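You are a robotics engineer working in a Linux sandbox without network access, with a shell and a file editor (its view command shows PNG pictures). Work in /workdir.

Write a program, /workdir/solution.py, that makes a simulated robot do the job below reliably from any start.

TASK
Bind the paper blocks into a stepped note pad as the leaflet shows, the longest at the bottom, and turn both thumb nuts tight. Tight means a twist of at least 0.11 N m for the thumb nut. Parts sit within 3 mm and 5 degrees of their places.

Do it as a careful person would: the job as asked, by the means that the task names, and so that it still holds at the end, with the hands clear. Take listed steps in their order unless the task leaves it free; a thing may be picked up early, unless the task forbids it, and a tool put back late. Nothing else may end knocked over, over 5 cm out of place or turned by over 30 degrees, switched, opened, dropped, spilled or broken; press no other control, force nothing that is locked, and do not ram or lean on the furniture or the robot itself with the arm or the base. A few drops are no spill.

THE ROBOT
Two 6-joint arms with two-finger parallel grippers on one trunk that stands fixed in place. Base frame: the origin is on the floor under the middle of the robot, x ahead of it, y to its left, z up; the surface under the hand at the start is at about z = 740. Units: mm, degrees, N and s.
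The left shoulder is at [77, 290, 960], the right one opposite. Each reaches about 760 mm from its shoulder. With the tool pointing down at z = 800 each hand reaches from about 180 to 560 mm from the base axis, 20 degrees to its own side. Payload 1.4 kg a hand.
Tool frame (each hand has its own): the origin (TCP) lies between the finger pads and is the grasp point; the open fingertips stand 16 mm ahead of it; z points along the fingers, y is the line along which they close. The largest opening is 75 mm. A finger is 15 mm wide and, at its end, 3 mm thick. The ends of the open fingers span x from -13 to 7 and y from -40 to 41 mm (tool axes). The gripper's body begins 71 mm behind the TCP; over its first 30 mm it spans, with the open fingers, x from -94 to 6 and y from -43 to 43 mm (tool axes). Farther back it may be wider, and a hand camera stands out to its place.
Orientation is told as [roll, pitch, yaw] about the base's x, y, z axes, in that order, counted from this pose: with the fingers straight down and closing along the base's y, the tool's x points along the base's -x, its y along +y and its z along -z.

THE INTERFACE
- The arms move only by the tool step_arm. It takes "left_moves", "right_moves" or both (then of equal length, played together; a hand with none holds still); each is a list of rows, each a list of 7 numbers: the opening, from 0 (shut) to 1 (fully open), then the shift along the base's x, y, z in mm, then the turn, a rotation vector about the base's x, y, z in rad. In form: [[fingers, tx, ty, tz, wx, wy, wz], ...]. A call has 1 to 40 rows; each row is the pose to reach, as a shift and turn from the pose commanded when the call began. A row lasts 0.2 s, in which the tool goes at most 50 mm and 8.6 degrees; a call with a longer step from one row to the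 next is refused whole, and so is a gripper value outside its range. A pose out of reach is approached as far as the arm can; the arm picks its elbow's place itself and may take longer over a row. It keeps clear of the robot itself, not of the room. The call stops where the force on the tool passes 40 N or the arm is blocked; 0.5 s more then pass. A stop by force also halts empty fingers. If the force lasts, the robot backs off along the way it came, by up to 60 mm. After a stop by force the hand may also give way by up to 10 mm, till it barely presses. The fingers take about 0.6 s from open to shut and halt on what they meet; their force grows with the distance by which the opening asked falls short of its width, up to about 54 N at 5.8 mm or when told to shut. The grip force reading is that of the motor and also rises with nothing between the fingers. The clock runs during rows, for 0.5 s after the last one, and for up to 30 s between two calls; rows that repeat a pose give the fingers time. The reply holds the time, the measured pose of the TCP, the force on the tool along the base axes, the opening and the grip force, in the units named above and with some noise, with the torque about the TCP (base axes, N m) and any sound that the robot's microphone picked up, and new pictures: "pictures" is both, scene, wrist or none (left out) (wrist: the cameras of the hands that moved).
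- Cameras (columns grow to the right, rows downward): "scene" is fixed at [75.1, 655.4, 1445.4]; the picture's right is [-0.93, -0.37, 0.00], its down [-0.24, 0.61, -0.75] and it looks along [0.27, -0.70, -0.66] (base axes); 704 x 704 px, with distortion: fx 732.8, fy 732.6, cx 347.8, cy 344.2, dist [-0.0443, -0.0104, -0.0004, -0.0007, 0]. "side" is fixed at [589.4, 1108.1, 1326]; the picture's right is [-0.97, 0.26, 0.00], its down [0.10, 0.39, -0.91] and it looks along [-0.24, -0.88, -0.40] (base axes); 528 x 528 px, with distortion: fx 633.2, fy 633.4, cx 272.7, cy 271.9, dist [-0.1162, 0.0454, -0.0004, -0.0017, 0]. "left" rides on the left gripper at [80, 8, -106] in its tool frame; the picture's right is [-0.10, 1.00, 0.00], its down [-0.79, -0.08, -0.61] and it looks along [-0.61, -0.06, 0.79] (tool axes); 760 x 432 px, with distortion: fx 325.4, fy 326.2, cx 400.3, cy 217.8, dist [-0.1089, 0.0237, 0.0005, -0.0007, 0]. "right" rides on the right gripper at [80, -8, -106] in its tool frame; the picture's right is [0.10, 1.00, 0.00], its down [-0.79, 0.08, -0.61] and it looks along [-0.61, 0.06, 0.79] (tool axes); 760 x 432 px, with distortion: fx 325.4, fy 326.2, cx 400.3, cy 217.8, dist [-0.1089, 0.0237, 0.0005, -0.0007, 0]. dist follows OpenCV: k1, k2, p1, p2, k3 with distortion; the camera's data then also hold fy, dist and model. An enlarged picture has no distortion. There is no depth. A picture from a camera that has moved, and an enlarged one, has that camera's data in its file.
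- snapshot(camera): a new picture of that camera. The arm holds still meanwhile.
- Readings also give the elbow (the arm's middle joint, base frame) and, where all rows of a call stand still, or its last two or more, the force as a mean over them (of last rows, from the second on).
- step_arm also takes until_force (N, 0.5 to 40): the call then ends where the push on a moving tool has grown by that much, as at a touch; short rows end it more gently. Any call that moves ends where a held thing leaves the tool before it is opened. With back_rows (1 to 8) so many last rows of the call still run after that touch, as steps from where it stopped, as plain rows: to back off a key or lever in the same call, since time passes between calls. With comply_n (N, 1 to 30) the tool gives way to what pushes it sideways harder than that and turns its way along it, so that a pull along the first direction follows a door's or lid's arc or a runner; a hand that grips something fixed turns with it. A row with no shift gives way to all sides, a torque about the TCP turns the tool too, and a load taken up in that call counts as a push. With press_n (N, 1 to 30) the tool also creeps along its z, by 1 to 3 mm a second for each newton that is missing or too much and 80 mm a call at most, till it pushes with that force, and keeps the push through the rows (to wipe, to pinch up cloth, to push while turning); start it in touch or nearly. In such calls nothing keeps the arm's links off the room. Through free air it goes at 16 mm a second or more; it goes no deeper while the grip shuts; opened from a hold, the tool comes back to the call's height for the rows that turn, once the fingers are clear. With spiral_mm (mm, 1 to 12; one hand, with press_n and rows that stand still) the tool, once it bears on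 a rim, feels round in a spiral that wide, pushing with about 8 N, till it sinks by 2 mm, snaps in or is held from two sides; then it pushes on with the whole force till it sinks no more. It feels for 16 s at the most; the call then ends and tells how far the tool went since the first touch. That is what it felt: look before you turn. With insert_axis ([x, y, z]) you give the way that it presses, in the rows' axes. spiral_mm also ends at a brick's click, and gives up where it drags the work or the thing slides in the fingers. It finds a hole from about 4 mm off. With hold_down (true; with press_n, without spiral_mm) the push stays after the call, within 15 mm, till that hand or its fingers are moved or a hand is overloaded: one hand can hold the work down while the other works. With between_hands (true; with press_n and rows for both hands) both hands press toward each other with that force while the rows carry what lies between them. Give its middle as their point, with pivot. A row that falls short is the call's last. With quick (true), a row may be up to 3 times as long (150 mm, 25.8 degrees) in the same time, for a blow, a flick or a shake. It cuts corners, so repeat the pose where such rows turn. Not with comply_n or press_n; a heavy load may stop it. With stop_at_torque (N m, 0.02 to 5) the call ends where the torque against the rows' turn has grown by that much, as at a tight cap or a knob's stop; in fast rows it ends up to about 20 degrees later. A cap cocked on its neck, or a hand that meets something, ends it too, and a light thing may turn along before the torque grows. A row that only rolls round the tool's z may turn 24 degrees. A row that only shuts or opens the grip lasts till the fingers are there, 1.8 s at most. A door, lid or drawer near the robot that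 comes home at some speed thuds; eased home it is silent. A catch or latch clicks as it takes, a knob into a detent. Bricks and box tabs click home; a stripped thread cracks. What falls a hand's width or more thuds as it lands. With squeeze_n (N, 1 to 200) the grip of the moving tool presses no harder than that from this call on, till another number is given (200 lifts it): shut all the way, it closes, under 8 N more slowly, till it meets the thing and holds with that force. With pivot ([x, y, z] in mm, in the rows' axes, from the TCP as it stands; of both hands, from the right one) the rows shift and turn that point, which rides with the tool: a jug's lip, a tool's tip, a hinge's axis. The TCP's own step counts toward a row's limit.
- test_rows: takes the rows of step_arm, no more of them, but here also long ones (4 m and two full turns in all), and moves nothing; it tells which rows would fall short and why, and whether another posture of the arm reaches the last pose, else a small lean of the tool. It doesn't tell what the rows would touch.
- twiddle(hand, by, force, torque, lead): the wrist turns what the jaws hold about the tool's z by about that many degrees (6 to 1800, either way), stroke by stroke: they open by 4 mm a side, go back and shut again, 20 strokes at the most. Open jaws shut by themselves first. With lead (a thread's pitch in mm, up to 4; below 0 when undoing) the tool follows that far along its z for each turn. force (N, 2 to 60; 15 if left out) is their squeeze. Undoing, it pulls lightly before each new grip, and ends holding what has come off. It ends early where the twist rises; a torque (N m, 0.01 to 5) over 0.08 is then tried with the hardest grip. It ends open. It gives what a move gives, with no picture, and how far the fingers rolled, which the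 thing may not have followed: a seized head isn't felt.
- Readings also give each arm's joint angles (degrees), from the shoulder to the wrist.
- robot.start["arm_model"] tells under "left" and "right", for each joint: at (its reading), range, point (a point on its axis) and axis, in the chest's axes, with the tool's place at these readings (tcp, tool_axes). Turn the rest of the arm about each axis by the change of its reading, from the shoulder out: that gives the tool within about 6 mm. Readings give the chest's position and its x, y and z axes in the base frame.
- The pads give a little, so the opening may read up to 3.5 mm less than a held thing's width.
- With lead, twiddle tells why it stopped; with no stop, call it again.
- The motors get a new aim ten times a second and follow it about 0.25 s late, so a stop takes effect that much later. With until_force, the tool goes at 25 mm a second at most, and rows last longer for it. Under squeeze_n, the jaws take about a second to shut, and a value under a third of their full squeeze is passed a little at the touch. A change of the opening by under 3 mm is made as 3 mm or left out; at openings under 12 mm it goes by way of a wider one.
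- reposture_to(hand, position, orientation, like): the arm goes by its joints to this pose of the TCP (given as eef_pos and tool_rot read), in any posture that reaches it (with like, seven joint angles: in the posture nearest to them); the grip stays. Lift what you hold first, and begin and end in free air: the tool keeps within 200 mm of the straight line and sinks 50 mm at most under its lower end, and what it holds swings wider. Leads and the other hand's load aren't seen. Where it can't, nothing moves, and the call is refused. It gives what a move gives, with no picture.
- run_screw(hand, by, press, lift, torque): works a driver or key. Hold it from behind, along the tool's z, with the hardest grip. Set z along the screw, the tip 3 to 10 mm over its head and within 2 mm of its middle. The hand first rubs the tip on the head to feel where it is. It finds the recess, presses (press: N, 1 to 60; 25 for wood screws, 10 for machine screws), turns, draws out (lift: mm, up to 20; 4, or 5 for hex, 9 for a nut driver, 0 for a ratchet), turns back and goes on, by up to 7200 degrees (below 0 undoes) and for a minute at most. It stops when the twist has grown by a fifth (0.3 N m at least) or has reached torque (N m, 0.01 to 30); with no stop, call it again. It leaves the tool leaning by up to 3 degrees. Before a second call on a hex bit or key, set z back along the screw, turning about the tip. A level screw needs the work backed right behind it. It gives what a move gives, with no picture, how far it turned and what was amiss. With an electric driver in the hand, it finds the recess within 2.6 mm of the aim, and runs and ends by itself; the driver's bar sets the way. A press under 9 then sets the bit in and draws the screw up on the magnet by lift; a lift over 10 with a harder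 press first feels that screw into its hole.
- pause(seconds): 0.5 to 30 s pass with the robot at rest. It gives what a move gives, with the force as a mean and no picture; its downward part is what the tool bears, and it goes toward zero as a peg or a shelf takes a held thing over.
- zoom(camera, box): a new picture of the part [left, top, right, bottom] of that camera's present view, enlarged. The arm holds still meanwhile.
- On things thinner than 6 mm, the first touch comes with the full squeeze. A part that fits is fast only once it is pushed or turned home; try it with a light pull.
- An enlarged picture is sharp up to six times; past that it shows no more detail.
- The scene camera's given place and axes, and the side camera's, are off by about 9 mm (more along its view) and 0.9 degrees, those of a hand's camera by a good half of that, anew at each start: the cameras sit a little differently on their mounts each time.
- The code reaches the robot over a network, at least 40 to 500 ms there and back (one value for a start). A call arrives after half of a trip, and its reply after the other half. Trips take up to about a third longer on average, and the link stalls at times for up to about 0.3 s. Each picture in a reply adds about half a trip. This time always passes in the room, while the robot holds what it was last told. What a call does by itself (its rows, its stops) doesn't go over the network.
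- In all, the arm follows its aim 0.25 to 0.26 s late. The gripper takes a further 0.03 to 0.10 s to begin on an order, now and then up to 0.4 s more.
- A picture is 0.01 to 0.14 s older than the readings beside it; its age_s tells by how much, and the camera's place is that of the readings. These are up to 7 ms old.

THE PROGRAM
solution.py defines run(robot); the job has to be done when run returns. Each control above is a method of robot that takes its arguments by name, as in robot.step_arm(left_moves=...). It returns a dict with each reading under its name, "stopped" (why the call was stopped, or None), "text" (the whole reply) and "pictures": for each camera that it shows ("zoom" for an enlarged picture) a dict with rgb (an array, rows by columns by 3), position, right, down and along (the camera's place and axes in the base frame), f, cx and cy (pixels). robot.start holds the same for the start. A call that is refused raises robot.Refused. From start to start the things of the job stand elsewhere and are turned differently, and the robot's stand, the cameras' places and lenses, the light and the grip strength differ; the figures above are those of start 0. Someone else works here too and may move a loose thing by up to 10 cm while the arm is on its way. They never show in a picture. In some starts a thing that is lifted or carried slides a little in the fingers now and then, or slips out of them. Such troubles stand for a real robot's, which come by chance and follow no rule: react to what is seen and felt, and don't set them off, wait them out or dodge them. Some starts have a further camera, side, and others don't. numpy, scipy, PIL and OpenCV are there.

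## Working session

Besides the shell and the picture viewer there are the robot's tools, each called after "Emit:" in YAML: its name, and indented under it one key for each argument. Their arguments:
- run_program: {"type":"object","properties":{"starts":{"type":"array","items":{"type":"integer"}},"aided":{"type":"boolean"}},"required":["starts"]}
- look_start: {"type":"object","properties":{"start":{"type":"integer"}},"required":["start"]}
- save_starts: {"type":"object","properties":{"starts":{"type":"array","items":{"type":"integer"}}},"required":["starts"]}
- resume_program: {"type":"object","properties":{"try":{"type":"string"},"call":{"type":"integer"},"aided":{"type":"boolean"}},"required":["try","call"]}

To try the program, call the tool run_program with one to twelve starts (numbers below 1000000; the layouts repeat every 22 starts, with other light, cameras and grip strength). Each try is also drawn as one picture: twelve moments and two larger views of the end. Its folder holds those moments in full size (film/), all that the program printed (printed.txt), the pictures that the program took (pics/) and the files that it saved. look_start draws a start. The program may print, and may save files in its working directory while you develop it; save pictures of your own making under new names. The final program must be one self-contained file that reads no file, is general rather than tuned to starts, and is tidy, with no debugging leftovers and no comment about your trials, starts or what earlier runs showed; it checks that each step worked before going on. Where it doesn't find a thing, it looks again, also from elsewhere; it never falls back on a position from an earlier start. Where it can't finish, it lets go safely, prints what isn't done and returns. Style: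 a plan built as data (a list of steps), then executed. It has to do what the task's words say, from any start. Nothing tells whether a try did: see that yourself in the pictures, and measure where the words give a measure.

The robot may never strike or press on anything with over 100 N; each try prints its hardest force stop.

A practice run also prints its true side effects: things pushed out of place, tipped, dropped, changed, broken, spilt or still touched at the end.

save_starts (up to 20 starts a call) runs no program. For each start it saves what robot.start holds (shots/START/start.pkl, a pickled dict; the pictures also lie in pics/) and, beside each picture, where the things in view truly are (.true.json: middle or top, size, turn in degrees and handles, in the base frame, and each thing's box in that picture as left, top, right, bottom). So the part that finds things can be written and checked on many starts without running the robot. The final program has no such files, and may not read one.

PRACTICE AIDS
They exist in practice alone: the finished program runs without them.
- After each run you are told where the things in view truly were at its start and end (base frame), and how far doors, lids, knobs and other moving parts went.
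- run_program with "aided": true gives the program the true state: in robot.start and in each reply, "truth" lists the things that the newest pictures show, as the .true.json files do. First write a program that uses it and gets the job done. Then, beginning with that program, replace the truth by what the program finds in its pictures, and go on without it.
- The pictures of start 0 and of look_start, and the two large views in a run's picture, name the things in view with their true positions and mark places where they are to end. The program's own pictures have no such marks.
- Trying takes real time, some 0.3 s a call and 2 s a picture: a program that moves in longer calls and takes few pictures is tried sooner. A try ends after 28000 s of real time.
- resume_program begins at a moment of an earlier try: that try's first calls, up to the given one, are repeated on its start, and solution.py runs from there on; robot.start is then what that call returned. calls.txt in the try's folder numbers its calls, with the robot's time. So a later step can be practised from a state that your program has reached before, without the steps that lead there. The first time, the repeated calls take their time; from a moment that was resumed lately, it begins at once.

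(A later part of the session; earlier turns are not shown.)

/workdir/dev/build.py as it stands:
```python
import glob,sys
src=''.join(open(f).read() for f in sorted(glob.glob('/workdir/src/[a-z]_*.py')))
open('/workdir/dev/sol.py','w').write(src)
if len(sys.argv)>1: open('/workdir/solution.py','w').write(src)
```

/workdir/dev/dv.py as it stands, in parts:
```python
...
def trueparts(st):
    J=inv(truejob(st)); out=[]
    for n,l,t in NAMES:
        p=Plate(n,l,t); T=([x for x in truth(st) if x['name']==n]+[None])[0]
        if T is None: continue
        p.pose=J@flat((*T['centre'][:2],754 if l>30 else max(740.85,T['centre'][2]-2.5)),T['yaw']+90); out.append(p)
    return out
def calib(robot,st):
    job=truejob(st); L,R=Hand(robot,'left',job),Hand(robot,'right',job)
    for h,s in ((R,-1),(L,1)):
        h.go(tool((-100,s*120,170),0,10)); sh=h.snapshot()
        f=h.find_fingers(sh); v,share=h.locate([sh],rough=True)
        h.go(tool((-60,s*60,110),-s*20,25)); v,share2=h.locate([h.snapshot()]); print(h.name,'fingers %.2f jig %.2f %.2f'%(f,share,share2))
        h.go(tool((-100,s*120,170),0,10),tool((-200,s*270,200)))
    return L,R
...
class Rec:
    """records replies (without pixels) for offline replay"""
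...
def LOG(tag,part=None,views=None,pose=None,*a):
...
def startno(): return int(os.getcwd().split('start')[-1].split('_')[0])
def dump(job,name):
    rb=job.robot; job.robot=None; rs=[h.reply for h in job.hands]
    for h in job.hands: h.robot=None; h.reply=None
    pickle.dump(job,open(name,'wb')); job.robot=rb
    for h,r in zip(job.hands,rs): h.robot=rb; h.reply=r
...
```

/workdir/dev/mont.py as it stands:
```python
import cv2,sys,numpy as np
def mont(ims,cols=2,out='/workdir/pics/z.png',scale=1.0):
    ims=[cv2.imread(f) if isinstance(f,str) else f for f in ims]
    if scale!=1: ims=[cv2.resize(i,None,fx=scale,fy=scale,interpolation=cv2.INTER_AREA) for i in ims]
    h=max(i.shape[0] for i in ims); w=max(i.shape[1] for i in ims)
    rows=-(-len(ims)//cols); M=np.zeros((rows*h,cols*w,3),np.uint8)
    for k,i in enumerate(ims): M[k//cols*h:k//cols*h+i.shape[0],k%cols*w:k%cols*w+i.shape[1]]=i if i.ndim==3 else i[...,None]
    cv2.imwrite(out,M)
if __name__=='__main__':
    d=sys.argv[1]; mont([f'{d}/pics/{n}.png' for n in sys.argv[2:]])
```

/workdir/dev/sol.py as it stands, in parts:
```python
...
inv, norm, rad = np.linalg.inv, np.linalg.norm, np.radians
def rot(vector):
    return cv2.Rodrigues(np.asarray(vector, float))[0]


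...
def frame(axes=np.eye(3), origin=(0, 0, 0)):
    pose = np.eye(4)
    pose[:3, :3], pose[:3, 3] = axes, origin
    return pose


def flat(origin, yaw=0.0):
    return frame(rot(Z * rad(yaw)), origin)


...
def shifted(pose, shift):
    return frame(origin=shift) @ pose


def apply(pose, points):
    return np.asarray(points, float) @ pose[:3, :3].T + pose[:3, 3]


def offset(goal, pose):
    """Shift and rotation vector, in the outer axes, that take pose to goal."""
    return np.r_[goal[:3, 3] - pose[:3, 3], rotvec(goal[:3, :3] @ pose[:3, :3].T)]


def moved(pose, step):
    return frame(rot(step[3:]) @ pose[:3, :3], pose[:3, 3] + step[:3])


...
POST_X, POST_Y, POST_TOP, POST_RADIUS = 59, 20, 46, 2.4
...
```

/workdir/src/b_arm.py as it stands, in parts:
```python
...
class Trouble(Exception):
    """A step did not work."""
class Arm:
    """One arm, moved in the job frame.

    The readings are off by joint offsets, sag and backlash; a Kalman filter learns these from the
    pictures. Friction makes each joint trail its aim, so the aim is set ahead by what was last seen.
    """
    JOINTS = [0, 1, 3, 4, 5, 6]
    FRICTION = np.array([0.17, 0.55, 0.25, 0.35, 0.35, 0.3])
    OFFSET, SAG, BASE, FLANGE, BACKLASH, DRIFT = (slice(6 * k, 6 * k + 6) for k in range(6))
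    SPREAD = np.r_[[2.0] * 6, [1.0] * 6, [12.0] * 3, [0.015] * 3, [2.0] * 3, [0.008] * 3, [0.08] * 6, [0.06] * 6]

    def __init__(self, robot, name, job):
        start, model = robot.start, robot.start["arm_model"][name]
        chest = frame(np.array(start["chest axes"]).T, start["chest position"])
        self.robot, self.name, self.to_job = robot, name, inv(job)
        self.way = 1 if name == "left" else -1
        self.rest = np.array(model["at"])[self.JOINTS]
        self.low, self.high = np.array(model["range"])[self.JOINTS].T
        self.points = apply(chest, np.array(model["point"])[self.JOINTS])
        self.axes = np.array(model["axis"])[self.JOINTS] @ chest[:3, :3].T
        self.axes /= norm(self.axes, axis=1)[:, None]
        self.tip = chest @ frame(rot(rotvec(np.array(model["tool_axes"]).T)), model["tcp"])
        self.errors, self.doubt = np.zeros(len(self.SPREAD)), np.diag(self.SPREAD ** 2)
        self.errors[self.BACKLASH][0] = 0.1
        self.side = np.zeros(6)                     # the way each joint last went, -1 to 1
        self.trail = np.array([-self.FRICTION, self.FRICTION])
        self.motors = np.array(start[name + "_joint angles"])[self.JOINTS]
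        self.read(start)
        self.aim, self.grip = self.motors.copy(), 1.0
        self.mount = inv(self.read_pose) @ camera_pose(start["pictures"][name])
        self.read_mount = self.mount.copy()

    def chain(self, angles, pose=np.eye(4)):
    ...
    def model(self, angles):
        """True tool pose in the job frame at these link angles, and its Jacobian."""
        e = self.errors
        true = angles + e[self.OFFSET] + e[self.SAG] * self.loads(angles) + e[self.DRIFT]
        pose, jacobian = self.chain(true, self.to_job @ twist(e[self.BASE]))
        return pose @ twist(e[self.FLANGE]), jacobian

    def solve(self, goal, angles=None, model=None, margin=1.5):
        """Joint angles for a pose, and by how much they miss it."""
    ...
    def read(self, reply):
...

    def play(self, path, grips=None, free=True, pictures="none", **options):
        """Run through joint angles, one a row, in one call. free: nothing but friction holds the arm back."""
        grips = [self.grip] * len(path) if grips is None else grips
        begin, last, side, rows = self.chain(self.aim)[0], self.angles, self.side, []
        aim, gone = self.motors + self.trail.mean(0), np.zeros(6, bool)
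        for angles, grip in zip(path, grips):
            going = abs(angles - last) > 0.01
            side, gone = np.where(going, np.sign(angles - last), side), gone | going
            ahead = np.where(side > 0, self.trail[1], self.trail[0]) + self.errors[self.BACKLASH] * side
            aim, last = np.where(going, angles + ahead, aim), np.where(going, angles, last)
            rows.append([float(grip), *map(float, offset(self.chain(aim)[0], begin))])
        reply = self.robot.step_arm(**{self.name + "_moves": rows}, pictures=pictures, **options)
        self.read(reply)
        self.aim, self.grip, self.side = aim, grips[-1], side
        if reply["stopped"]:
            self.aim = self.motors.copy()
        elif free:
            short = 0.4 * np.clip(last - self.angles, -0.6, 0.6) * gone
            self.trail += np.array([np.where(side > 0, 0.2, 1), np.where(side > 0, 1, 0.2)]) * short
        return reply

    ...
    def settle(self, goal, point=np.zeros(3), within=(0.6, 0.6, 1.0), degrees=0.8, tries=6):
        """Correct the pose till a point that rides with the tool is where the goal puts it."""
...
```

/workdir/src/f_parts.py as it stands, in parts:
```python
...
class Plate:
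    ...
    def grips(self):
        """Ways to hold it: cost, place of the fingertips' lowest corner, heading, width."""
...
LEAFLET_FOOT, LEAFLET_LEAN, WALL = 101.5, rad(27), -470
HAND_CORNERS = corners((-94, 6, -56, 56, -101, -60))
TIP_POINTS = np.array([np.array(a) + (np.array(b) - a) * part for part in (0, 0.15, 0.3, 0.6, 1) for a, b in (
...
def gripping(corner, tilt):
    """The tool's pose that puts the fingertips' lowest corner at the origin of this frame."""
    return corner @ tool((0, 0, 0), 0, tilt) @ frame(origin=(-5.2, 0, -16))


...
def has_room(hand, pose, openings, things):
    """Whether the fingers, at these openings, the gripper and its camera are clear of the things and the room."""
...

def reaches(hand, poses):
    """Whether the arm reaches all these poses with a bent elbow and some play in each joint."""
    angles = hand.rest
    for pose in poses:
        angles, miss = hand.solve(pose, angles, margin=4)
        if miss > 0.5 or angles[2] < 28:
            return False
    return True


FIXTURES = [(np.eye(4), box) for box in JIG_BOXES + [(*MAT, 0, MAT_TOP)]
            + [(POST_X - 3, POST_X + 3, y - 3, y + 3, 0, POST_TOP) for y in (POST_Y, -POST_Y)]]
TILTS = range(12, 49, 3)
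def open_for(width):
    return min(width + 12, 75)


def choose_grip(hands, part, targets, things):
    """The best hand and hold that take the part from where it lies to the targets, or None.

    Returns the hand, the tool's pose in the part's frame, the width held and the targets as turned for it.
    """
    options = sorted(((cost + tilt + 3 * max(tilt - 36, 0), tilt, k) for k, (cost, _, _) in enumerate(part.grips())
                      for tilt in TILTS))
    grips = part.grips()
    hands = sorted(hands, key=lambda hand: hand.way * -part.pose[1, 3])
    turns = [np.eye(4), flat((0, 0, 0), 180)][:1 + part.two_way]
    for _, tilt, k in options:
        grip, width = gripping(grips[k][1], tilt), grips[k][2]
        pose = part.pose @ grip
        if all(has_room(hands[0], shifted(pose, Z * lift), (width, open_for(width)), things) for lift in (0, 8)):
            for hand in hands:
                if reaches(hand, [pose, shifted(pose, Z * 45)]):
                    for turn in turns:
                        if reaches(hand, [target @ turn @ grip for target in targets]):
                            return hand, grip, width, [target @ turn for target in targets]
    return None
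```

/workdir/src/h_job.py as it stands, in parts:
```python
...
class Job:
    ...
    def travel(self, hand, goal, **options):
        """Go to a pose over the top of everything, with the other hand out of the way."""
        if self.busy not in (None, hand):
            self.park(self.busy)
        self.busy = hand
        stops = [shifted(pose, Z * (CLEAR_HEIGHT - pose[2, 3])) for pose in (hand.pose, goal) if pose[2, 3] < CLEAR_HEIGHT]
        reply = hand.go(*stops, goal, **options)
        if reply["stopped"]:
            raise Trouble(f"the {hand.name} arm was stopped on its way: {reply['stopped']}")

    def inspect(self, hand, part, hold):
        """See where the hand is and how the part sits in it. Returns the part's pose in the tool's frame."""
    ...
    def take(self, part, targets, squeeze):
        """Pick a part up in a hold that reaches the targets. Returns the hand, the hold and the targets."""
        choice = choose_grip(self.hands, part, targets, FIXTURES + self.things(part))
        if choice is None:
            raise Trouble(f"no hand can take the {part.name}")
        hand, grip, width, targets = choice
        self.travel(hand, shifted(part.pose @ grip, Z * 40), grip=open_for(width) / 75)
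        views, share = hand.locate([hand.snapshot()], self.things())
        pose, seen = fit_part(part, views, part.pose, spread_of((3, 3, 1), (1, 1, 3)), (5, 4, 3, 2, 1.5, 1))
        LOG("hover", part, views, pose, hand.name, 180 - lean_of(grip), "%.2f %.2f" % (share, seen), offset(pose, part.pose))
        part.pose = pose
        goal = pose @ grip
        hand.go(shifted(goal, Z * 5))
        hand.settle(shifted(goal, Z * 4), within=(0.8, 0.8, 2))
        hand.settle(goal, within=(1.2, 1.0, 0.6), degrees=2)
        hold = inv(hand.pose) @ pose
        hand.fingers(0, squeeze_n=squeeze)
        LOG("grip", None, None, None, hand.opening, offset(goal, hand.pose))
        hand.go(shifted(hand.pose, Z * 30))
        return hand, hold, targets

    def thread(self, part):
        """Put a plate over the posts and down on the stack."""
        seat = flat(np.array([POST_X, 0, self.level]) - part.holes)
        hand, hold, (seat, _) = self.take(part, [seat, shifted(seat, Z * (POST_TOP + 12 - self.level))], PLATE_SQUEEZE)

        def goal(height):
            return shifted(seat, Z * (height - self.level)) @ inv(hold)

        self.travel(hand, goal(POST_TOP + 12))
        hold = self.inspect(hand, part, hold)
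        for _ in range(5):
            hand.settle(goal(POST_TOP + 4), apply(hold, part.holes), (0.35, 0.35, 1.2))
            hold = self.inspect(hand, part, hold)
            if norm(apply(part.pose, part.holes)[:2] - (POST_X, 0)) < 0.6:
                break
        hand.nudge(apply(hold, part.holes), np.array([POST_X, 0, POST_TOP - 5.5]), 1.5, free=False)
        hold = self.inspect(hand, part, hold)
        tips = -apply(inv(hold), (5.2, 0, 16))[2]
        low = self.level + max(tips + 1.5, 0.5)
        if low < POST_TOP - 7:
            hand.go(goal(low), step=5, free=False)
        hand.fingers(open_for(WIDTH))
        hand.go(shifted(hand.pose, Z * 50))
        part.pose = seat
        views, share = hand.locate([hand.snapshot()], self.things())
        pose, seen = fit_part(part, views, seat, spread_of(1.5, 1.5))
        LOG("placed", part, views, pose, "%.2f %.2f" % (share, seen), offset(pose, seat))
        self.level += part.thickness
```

```bash
cd /workdir; cp -r src /tmp/src_old; python3 - <<'E'
import re
s=open('src/b_arm.py').read()
s=s.replace('''    pictures. Friction makes each joint trail its aim, so the aim is set ahead by what was last seen.
''','''    pictures. Friction makes each joint trail its aim, so the aim is set ahead the way the joint goes.
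''')
s=s.replace("FRICTION = np.array([0.17, 0.55, 0.25, 0.35, 0.35, 0.3])","FRICTION = np.array([0.13, 0.48, 0.22, 0.27, 0.3, 0.25])")
s=s.replace("        self.trail = np.array([-self.FRICTION, self.FRICTION])\n","        self.bias = np.zeros(6)                     # by how much the command must lead the tool\n")
s=s.replace("self.aim, self.grip = self.motors.copy(), 1.0","self.command, self.grip = self.read_pose, 1.0")
a=s.index("    def play(")
s=s[:a]+'''    def play(self, path, grip=None, free=True, hold=0, **options):
        """Run through joint angles, one set a row. free: nothing but friction holds the arm back."""
        self.grip = self.grip if grip is None else grip / 75
        last, aim, commands = self.angles, self.motors, [self.command]
        for angles in path:
            going = abs(angles - last) > 0.01
            self.side = np.where(going, np.sign(angles - last), self.side)
            aim = np.where(going, angles + (self.FRICTION + self.errors[self.BACKLASH]) * self.side, aim)
            last, begin = np.where(going, angles, last), commands[-1]
            step = offset(moved(self.chain(aim)[0], self.bias), begin)
            count = int(max(norm(step[:3]) / 49, np.degrees(norm(step[3:])) / 8.4)) + 1
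            commands += [moved(begin, step * (k + 1) / count) for k in range(count)]
        commands += commands[-1:] * hold
        for first in range(1, len(commands), 40):
            rows = [[self.grip, *map(float, offset(pose, self.command))] for pose in commands[first:first + 40]]
            self.read(self.robot.step_arm(**{self.name + "_moves": rows}, pictures="none", **options))
            self.command = commands[first + len(rows) - 1]
            if self.reply["stopped"]:
                self.command = moved(self.read_pose, self.bias)
                return self.reply["stopped"]
        if free:
            self.bias += 0.65 * offset(self.chain(last + self.errors[self.BACKLASH] * self.side)[0], self.read_pose)
        return None

    def fingers(self, opening, rows=4, **options):
        """Open or shut the fingers, with the arm at rest."""
        self.grip = opening / 75
        self.read(self.robot.step_arm(**{self.name + "_moves": [[self.grip] + [0.0] * 6] * rows}, pictures="none", **options))

    def glide(self, point, target, dive=0.9, step=2.0, **options):
        """Lower a point that rides with the tool to a target, tipping the tool's nose down by dive degrees.

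        The tipping keeps shoulder, elbow and wrist all sliding one way, which makes the move repeatable.
        """
        path, angles, begin = [], self.angles, apply(self.pose, point)
        count = int(norm(target - begin) / step) + 1
        for part in np.arange(1, count + 1) / count:
            for _ in range(2):
                pose, jacobian = self.model(angles)
                lever = jacobian[:3, :4] + np.cross(jacobian[3:, :4].T, pose[:3, :3] @ point).T
                miss = np.r_[begin + part * (target - begin) - apply(pose, point), part * dive - (angles - self.angles)[1:4].sum()]
                angles = angles + np.r_[np.linalg.solve(np.r_[lever, [[0, 1, 1, 1]]], miss), 0, 0]
            path.append(angles)
        if abs(angles - self.angles)[0] * norm(lever[:, 0]) < 0.25:
            path = [np.r_[self.angles[0], angles[1:]] for angles in path]
        return self.play(path, hold=1, **options)

    def nose_up(self, goal, point, degrees):
        """The goal, tipped back about a point of the tool so that glides bring it level."""
        axis = self.model(self.solve(goal)[0])[1][3:, 1]
        centre = apply(goal, point)
        return frame(origin=centre) @ frame(rot(-axis / norm(axis) * rad(degrees))) @ frame(origin=-centre) @ goal

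    def line(self, goals, step=40.0, turn=7.0):
        """Joint angles along straight lines through the goals, slowing toward the end."""
        path, pose, angles = [], self.pose, self.angles
        for index, goal in enumerate(goals):
            change = offset(goal, pose)
            count = int(np.ceil(max(norm(change[:3]) / step, np.degrees(norm(change[3:])) / turn, 1e-3)))
            parts = list(np.arange(1, count + 1) / count)
            if index == len(goals) - 1:
                size = max(norm(change[:3]), 300 * norm(change[3:]), 1e-3)
                parts[-1:] = [1 - left / size for left in (8, 2.5, 0.7) if left < 0.6 * size / count] + [1]
            for part in parts:
                angles, miss = self.solve(moved(pose, change * part), angles)
                if miss > (4.0 if part == 1 and index == len(goals) - 1 else 15.0):
                    raise Trouble(f"the {self.name} hand cannot reach there")
                path.append(angles)
            pose = goal
        return path

    def go(self, *goals, step=40.0, turn=7.0, **options):
        """Move through the goals. Returns why the move was stopped, if it was."""
        return self.play(self.line(goals, step, turn), **options)
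'''
open('src/b_arm.py','w').write(s)

s=open('src/f_parts.py').read()
a=s.index("def reaches("); b=s.index("FIXTURES =")
s=s[:a]+'''def elbow_bend(hand, poses):
    """The least bend of the elbow at these poses; 0 where one is out of reach or near a joint's limit."""
    angles, least = hand.rest, 180
    for pose in poses:
        angles, miss = hand.solve(pose, angles, margin=4)
        if miss > 0.5:
            return 0
        least = min(least, angles[2])
    return least


'''+s[b:]
a=s.index("    options = sorted(")
s=s[:a]+'''    grips = part.grips()
    options = sorted((grip[0] + tilt + 3 * max(tilt - 36, 0), tilt, k) for k, grip in enumerate(grips) for tilt in TILTS)
    turns = [np.eye(4), flat((0, 0, 0), 180)][:1 + part.two_way]
    best, lowest = None, np.inf
    for cost, tilt, k in options:
        if cost >= lowest:
            break
        grip, width = gripping(grips[k][1], tilt), grips[k][2]
        pose = part.pose @ grip
        if not all(has_room(hands[0], shifted(pose, Z * lift), (width, open_for(width)), things) for lift in (0, 8)):
            continue
        for hand in hands:
            taking = elbow_bend(hand, [pose, shifted(pose, Z * 45)])
            for turn in turns * int(taking > 28):
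                placing = elbow_bend(hand, [target @ turn @ grip for target in targets])
                total = cost + max(60 - placing, 0) + 0.5 * max(50 - taking, 0) + 2 * (hand.way * pose[1, 3] < 0)
                if placing > 28 and total < lowest:
                    best, lowest = (hand, grip, width, [target @ turn for target in targets]), total
    return best
'''
open('src/f_parts.py','w').write(s)

s=open('src/h_job.py').read()
s=s.replace('''        reply = hand.go(*stops, goal, **options)
        if reply["stopped"]:
            raise Trouble(f"the {hand.name} arm was stopped on its way: {reply['stopped']}")
''','''        stopped = hand.go(*stops, goal, **options)
        if stopped:
            raise Trouble(f"the {hand.name} arm was stopped on its way: {stopped}")
''')
s=s.replace("grip=open_for(width) / 75","grip=open_for(width)")
s=s.replace('''        hand.go(shifted(goal, Z * 5))
        hand.settle(shifted(goal, Z * 4), within=(0.8, 0.8, 2))
        hand.settle(goal, within=(1.2, 1.0, 0.6), degrees=2)
''','''        hand.go(hand.nose_up(shifted(goal, Z * 16), TIP, 1.8))
        for height in (8, 0):
            hand.glide(TIP, apply(goal, TIP) + Z * height)
            LOG("  down", None, None, None, offset(hand.pose, goal))
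''')
a=s.index("        for _ in range(5):"); b=s.index("        tips = ")
s=s[:a]+'''        point = apply(hold, part.holes)
        hand.go(hand.nose_up(goal(POST_TOP + 14), point, 2.2))
        for height in (8, 3):
            hand.glide(apply(hold, part.holes), np.array([POST_X, 0, POST_TOP + height]))
            LOG("  glide", None, None, None, apply(hand.pose @ hold, part.holes), hand.motors[2])
            hold = self.inspect(hand, part, hold)
        hand.glide(apply(hold, part.holes), np.array([POST_X, 0, POST_TOP - 5.5]), free=False)
        LOG("  glide", None, None, None, apply(hand.pose @ hold, part.holes), hand.motors[2])
        hold = self.inspect(hand, part, hold)
'''+s[b:]
s=s.replace("(5.2, 0, 16))[2]","TIP)[2]")
open('src/h_job.py','w').write(s)
s=open('src/f_parts.py').read()
s=s.replace("frame(origin=(-5.2, 0, -16))","frame(origin=-TIP)").replace("HAND_CORNERS =","TIP = np.array([5.2, 0, 16])            # the fingertips' lowest corner when the tool leans forward\nHAND_CORNERS =")
open('src/f_parts.py','w').write(s)
E
python3 dev/build.py
cat > solution.py <<'E'
import sys; sys.path.insert(0,'/workdir/dev')
from dv import *
def run(robot):
    st=startno(); robot=Rec(robot); job=Job(robot); job.hands=calib(robot,st)
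    for p in trueparts(st): job.plates[p.name].pose=p.pose
    for p in job.plates.values(): job.thread(p)
    dump(job,'stack.pkl')
E
cat dev/t3.py
```

```text
import sys; sys.path.insert(0,'dev')
from dv import *
for st in (0,1,2,3,5,8,10,15,17):
    class Rb: start=pickle.load(open(f'shots/{st}/start.pkl','rb'))
    H=[Hand(Rb,n,truejob(st)) for n in('left','right')]; parts=trueparts(st); out=[]; t0=time.time()
    for i,p in enumerate(parts):
        tg=[flat(np.array([POST_X,0,z])-p.holes) for z in (14+3*i,58)]
        r=choose_grip(H,p,tg,FIXTURES+[(q.pose,q.box) for q in parts[i+1:] if not q.two_way])
        out.append(p.name[:4]+(' NONE' if r is None else ' %s t%.0f x%.0f z%.0f'%(r[0].name[0],180-lean_of(r[1]),r[1][0,3],apply(r[1],(5.2,0,16))[2])))
    print(st,'%.0fs'%(time.time()-t0),' | '.join(out))
```

Emit:
run_program:
  starts: [1]

```text
start 1: the program ran to its end; ended at 357 s after 259 calls; force stops 0; side effects: none; picture: runs/019_start1/film.png
truly, at the start (base frame, mm): purple paper block middle [522.0, 113.0, 755.0], turned -89.0 degrees; blue paper block middle [526.0, -175.0, 755.0], turned -91.0 degrees; teal paper block middle [530.0, -95.0, 755.0], turned -89.0 degrees; green paper block middle [534.0, 196.0, 755.0], turned -91.0 degrees; yellow paper block middle [538.0, -259.0, 755.0], turned -89.0 degrees; orange paper block middle [385.0, 115.0, 755.0], turned -91.0 degrees; red paper block middle [389.0, -176.0, 755.0], turned -89.0 degrees; pink paper block middle [551.0, 287.0, 755.0], turned -91.0 degrees; front cover middle [397.0, 196.0, 755.0], turned -89.0 degrees; binding bar middle [361.0, -16.0, 742.0], turned -143.0 degrees; thumb nut middle [315.0, 48.0, 747.0], turned -88.0 degrees; thumb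 nut middle [301.0, -56.0, 747.0], turned -61.0 degrees; green tape roll middle [455.0, 400.0, 747.0], turned -90.0 degrees; back board middle [493.0, 10.0, 763.0], turned -90.0 degrees; blue tape roll middle [390.0, 475.0, 747.0], turned -90.0 degrees; red tape roll middle [552.0, 400.0, 747.0], turned -90.0 degrees
truly, at the end (base frame, mm): purple paper block middle [495.0, 12.0, 749.0], turned -90.0 degrees; blue paper block middle [499.0, 10.0, 752.0], turned -90.0 degrees; teal paper block middle [503.0, 11.0, 755.0], turned -90.0 degrees; green paper block middle [507.0, 11.0, 758.0], turned -90.0 degrees; yellow paper block middle [512.0, 10.0, 761.0], turned -90.0 degrees; orange paper block middle [515.0, 12.0, 764.0], turned -91.0 degrees; red paper block middle [520.0, 11.0, 767.0], turned -90.0 degrees; pink paper block middle [523.0, 11.0, 770.0], turned -91.0 degrees; front cover middle [527.0, 10.0, 773.0], turned -90.0 degrees; binding bar middle [527.0, 15.0, 776.0], turned -89.0 degrees; thumb nut middle [315.0, 48.0, 747.0], turned -88.0 degrees; thumb nut middle [301.0, -56.0, 747.0], turned -61.0 degrees; back board middle [493.0, 10.0, 763.0], turned -90.0 degrees; leaflet middle [691.0, 10.0, 873.0], turned -90.0 degrees; blue tape roll middle [390.0, 475.0, 747.0], turned -90.0 degrees; green tape roll middle [455.0, 400.0, 747.0], turned -90.0 degrees
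right fingers 0.57 jig 0.52 0.52
left fingers 0.72 jig 0.53 0.56
```

```bash
cd /workdir; cat runs/019_start1/log.txt | cut -c1-170
```

```text
hover #1 purple left 18.00 0.73 0.84 [ 0.1  0.6  0.   0.1 -0.2 -0.4]
  down   [-1.3  0.2  8.1 -0.4 -0.9 -0.1]
  down   [ 0.5  0.   1.  -0.2 -0.1 -0.1]
grip   55.20 [-1.2 -0.4  0.2  0.2  0.1 -0. ]
inspect #2 purple 0.66 0.80 slip [-0.2 -0.8  1.2  0.   0.   0.1] at [57.5  1.1 56.   0.3  0.1  0.2]
  glide   [58.7  1.6 52. ] 65.00
inspect #3 purple 0.68 0.80 slip [-0.3 -0.   0.5 -0.2 -0.  -0. ] at [59.2  2.4 52.6 -0.9 -0.9 -0. ]
  glide   [59.9 -0.2 49.4] 62.35
inspect #4 purple 0.66 0.80 slip [ 0.3  0.4  0.1  0.1 -0.  -0.1] at [60.2  0.1 49.4 -0.5 -0.2 -0.2]
  glide   [59.2  0.  43.6] 61.48
inspect #5 purple 0.66 0.81 slip [-0.1  0.3 -0.5  0.1  0.   0. ] at [59.3  0.6 43.   0.   0.4 -0.1]
placed #6 purple 0.66 0.80 [-0.5 -0.7  0.1  0.1 -0.1  0.2]
hover #7 blue p right 24.00 0.61 0.83 [ 0.2 -0.3  0.1  0.  -0.4 -0.1]
  down   [-1.2  0.4  7.3  0.4 -0.6  0.1]
  down   [-0.7 -0.7  0.5  0.   0.2  0. ]
grip   55.20 [-0.4  1.5  0.1 -0.  -0.3 -0. ]
inspect #8 blue p 0.60 0.81 slip [-1.  -0.6  1.6 -0.1  0.1  1. ] at [52.9  5.5 57.2 -0.3  0.   1.4]
  glide   [60.3  0.  55.4] 61.57
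inspect #9 blue p 0.57 0.81 slip [ 0.1 -0.8 -0.3 -0.   0.1 -0. ] at [61.1 -1.3 55.3  1.1 -1.3 -0.2]
  glide   [59.5 -1.  49.1] 60.32
inspect #10 blue p 0.59 0.82 slip [0.1 0.2 0.  0.1 0.  0. ] at [59.9 -1.  49.2  0.4 -0.6  0.1]
  glide   [58.5 -1.  41. ] 58.96
inspect #11 blue p 0.60 0.81 slip [0.3 0.1 0.  0.1 0.  0.1] at [59.  -1.1 41.  -0.1  0.3  0.1]
placed #12 blue p 0.61 0.82 [-0.3 -0.9  0.2 -0.1 -0.3  0.2]
hover #13 teal p right 27.00 0.56 0.84 [ 0.6  0.3 -0.1 -0.1 -0.7 -0.1]
  down   [-1.4 -0.3 10.2  0.2 -0.7  0.1]
  down   [ 0.4  0.3 -0.6 -0.1 -0.   0. ]
grip   55.20 [-1.1 -0.9  0.7  0.3  0.  -0.1]
inspect #14 teal p 0.62 0.79 slip [-1.7  0.4  0.3  0.3  0.3  0.5] at [55.8  2.5 53.8  0.1  0.5  1.1]
  glide   [59.8  1.3 55.5] 63.72
inspect #15 teal p 0.63 0.80 slip [ 0.4 -0.4 -0.   0.  -0.  -0.1] at [60.8 -0.4 55.4  0.6 -1.1 -0.3]
  glide   [59.4 -0.9 50.2] 63.39
inspect #16 teal p 0.58 0.82 slip [-0.  -0.3  0.2 -0.   0.  -0. ] at [59.4 -1.1 50.3  0.2 -0.5 -0.2]
  glide   [59.1  0.  41. ] 62.16
inspect #17 teal p 0.60 0.83 slip [-0.1  0.2  0.  -0.   0.   0. ] at [59.   0.4 41.  -0.2  0.1  0. ]
placed #18 teal p 0.59 0.83 [-0.6 -0.3  0.2 -0.4 -0.5 -0.1]
hover #19 green  left 24.00 0.65 0.81 [ 0.3  0.7  0.  -0.1 -0.2  0.5]
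  down   [-1.2 -0.1  8.7 -0.2 -0.7 -0. ]
  down   [ 1.7 -1.  -0.2 -0.   0.3  0.1]
grip   55.20 [-1.1  1.1  1.3  0.  -0.4 -0.1]
inspect #20 green  0.65 0.81 slip [ 0.7 -0.5 -0.4  0.  -0.   0.2] at [58.2 -3.2 56.5  0.1 -0.1 -0.3]
  glide   [61.3  0.4 58.5] 61.69
inspect #21 green  0.65 0.81 slip [ 0.2 -1.   1.3 -0.1 -0.2 -0.2] at [61.9 -0.6 60.6 -0.9 -1.3 -0. ]
  glide   [57.5 -0.1 46.7] 62.93
inspect #22 green  0.66 0.79 slip [-0.   0.2  0.2  0.   0.1  0. ] at [57.5  0.5 46.5 -0.2 -0.6 -0.1]
  glide   [59.5  0.9 41. ] 60.34
inspect #23 green  0.66 0.81 slip [ 0.7 -0.   0.5 -0.   0.  -0. ] at [59.8  0.3 41.2  0.3  0.2 -0. ]
placed #24 green  0.66 0.81 [-1.4 -0.2  1.2 -0.5  0.2  0.3]
hover #25 yellow right 27.00 0.59 0.83 [ 0.2  0.3  0.1  0.1 -0.3 -0.1]
  down   [-1.  -0.  10.3  0.3 -0.7  0.1]
  down   [ 1.6  0.6 -0.6  0.1  0.3  0.1]
grip   55.20 [-2.6 -0.7 -0.  -0.2 -0.  -0.2]
inspect #26 yellow 0.60 0.81 slip [-1.7  0.1 -0.3 -0.3  0.3  0. ] at [56.5  0.2 57.4 -0.7  0.3  0.1]
  glide   [58.4 -0.4 51.9] 64.04
inspect #27 yellow 0.64 0.78 slip [-0.3 -0.1 -0.2 -0.1  0.1 -0. ] at [58.8 -1.4 51.9  0.8 -1.  -0. ]
  glide   [60.7  0.3 49.4] 61.23
inspect #28 yellow 0.64 0.82 slip [ 0.1 -0.  -0.2  0.   0.1  0. ] at [60.9  0.1 49.   0.4 -0.4 -0. ]
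  glide   [58.6 -0.6 43.9] 60.33
inspect #29 yellow 0.62 0.82 slip [ 0.4  0.   0.3  0.1 -0.1 -0. ] at [58.8 -0.3 44.1 -0.1  0.3 -0. ]
placed #30 yellow 0.62 0.79 [-0.1 -1.2  0.  -0.3 -0.3  0.6]
hover #31 orange left 27.00 0.67 0.85 [ 0.5 -0.3 -0.2 -0.1  0.  -0.3]
  down   [-0.9 -0.7  6.8  0.1 -0.5 -0. ]
  down   [-1.7  0.7 -0.8  0.6  0.4  0.3]
grip   55.20 [ 1.7 -0.7  0.8 -0.6 -0.4 -0.3]
inspect #32 orange 0.67 0.82 slip [ 0.4  0.3  0.4  0.2 -0.3  0.3] at [59.5 -1.1 58.   0.1 -0.1  0.3]
  glide   [59.2 -0.5 53.9] 62.70
inspect #33 orange 0.67 0.83 slip [-0.1  0.1 -0.2 -0.   0.1 -0.1] at [59.1 -0.2 53.4 -0.9 -0.9 -0.2]
  glide   [59.8  0.1 50. ] 61.56
inspect #34 orange 0.66 0.83 slip [-0.2  0.1 -0.2 -0.   0.   0. ] at [59.5 -0.5 50.1 -0.7 -0.5 -0.2]
  glide   [60.1  0.2 41.6] 59.87
inspect #35 orange 0.67 0.83 slip [ 0.1 -0.2  0.1  0.  -0.1  0. ] at [59.8 -0.6 41.6 -0.2  0.2 -0.1]
placed #36 orange 0.66 0.78 [-0.9  0.5  0.4  0.2 -0.1  0.1]
hover #37 red pa right 27.00 0.65 0.83 [ 0.4 -0.2 -0.2 -0.2  0.1 -0.6]
  down   [ 2.5  0.7  9.3  0.3 -1.2 -0.1]
  down   [-1.1  0.3 -2.  -0.  -0.5  0.1]
grip   55.20 [ 0.6 -0.6  1.9 -0.1  0.6 -0.2]
inspect #38 red pa 0.65 0.81 slip [-0.2 -0.2 -0.5 -0.1 -0.1  0.1] at [59.5  0.9 56.4 -0.2  0.2  0.2]
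  glide   [57.4 -0.3 53.5] 66.08
inspect #39 red pa 0.67 0.81 slip [-0.1 -0.   0.4  0.1 -0.1  0.1] at [57.2  0.  54.2  1.  -1.2 -0. ]
  glide   [60.1 -0.5 49.9] 64.02
inspect #40 red pa 0.63 0.82 slip [-0.   0.   0.1 -0.1 -0.  -0.1] at [60.2 -0.6 50.   0.6 -0.7 -0.1]
  glide   [58.2  0.9 40.8] 62.93
inspect #41 red pa 0.61 0.80 slip [ 0.2 -0.4  0.   0.1  0.   0. ] at [58.7  0.2 40.6 -0.   0.   0.2]
placed #42 red pa 0.62 0.83 [ 0.4  0.2  0.  -0.4 -0.2  0.2]
hover #43 pink p left 27.00 0.60 0.81 [-1.3  0.2  0.2 -0.1 -1.6  0.5]
  down   [ 0.7 -1.2 10.  -0.1 -1.3 -0.2]
  down   [ 1.7  0.1 -0.4 -0.  -0.5  0.1]
grip   55.20 [-2.   0.2  0.2  0.   0.6 -0.1]
inspect #44 pink p 0.66 0.70 slip [ 1.4 -0.4 -0.5 -0.2  1.3  0.6] at [59.1 -2.6 56.7  0.   1.5  0.2]
  glide   [58.7  1.6 52.6] 67.48
inspect #45 pink p 0.67 0.79 slip [ 0.7  0.3  0.4  0.   0.3 -0.1] at [59.1  1.4 52.7 -0.5 -0.9 -0.1]
  glide   [59.4  0.4 50.1] 66.03
inspect #46 pink p 0.69 0.81 slip [ 0.1 -0.1 -0.3 -0.1  0.2 -0.1] at [59.7  0.8 49.6 -0.3 -0.2 -0.1]
  glide   [58.8  0.6 40.7] 65.00
inspect #47 pink p 0.67 0.81 slip [ 0.1  0.2 -0.3  0.  -0.   0. ] at [59.1  1.  40.6  0.2  0.5 -0.3]
placed #48 pink p 0.65 0.79 [ 0.2  0.8  0.   0.1 -1.7  0.2]
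hover #49 front  left 30.00 0.69 0.82 [-0.  -0.5  0.1  0.2 -0.   0. ]
  down   [-0.6 -0.2  8.9  0.2 -0.7 -0.5]
  down   [ 1.4 -0.9  0.7  0.4 -0.5 -0.4]
grip   55.20 [-1.4  1.  -0.8 -0.4  0.5  0.3]
inspect #50 front  0.64 0.80 slip [-0.3 -1.8 -0.1 -0.3  0.  -0.3] at [58.8 -0.7 56.3 -0.3  0.4  0.1]
  glide   [59.8 -0.7 58. ] 64.03
inspect #51 front  0.65 0.79 slip [ 0.4  1.1 -0.4  0.   0.1  0.1] at [60.3  0.6 57.7 -0.7 -1.3 -0.2]
  glide   [59.2  0.4 48.3] 62.61
inspect #52 front  0.66 0.80 slip [-0.2 -0.1  0.3 -0.  -0.1 -0.1] at [59.2  0.5 48.5 -0.1 -0.4 -0.4]
  glide   [58.8  0.  44. ] 61.18
inspect #53 front  0.66 0.81 slip [ 0.1 -0.4 -0.   0.   0.1  0. ] at [59.2 -0.2 44.3  0.3  0.2 -0.4]
placed #54 front  0.64 0.81 [-0.6  0.5  0.3 -0.3 -1.  -0.2]
hover #55 bindin right 36.00 0.64 0.82 [-0.1  0.1 -0.8  0.   0.   0. ]
  down   [-0.8  0.5  8.5  0.7 -0.5 -0.1]
  down   [ 2.4  0.3  2.6  0.2  0.  -0.3]
grip   55.00 [-2.3 -0.4  0.1  0.2 -0.3  0.5]
inspect #56 bindin 0.59 0.67 slip [ 4.3 -2.2  0.5 -0.  -0.3 -0.3] at [61.4 -4.6 54.4 -0.5  0.1 -0.4]
  glide   [58.3 -0.8 55.9] 62.57
inspect #57 bindin 0.59 0.66 slip [ 0.9 -0.5 -0.3 -0.4 -0.2 -0.9] at [59.1 -1.  55.6  0.8 -1.3 -1. ]
  glide   [58.7  0.6 49.3] 60.60
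inspect #58 bindin 0.58 0.66 slip [ 0.4 -0.1 -0.3 -0.1 -0.1 -0.2] at [59.5 -0.2 49.   0.2 -0.7 -1.1]
  glide   [59.4  0.1 44.3] 59.16
inspect #59 bindin 0.56 0.63 slip [ 0.1  0.2  0.  -0.4 -0.1 -1.1] at [59.6  0.3 44.5 -0.7 -0.3 -2.3]
placed #60 bindin 0.51 0.54 [ 1.3  0.7 -0.1 -0.1  2.3 -0. ]
```

View /workdir/runs/019_start1/film.png

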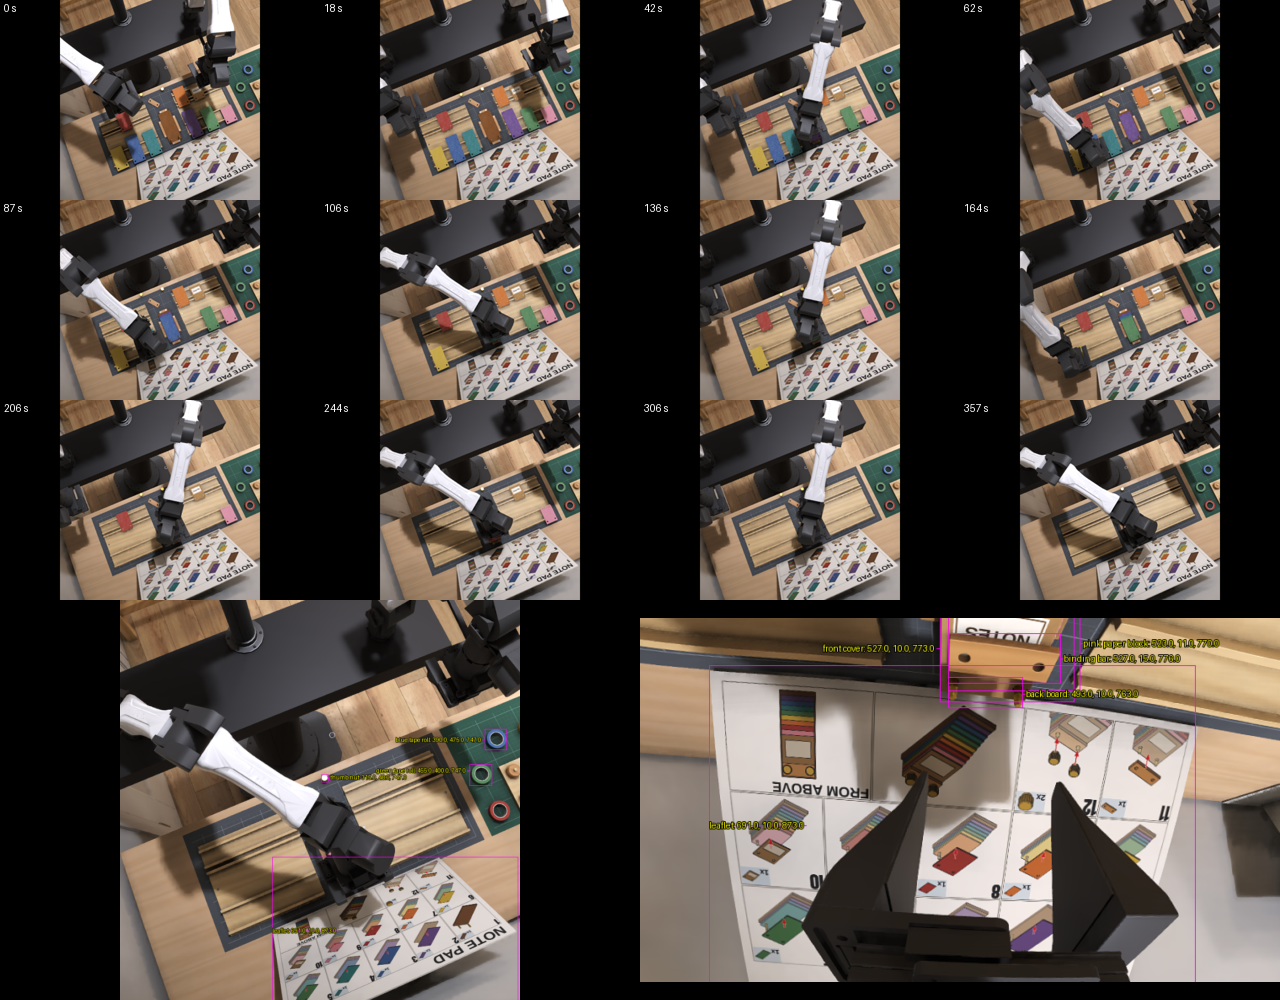

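```bash
cd /workdir; python3 -c "
import sys; sys.path.insert(0,'dev')
from mont import mont
mont(['runs/019_start1/dbg/%03d.jpg'%k for k in (53,56,58,59)],cols=1,scale=0.85)"
```

```text
(no output)
```

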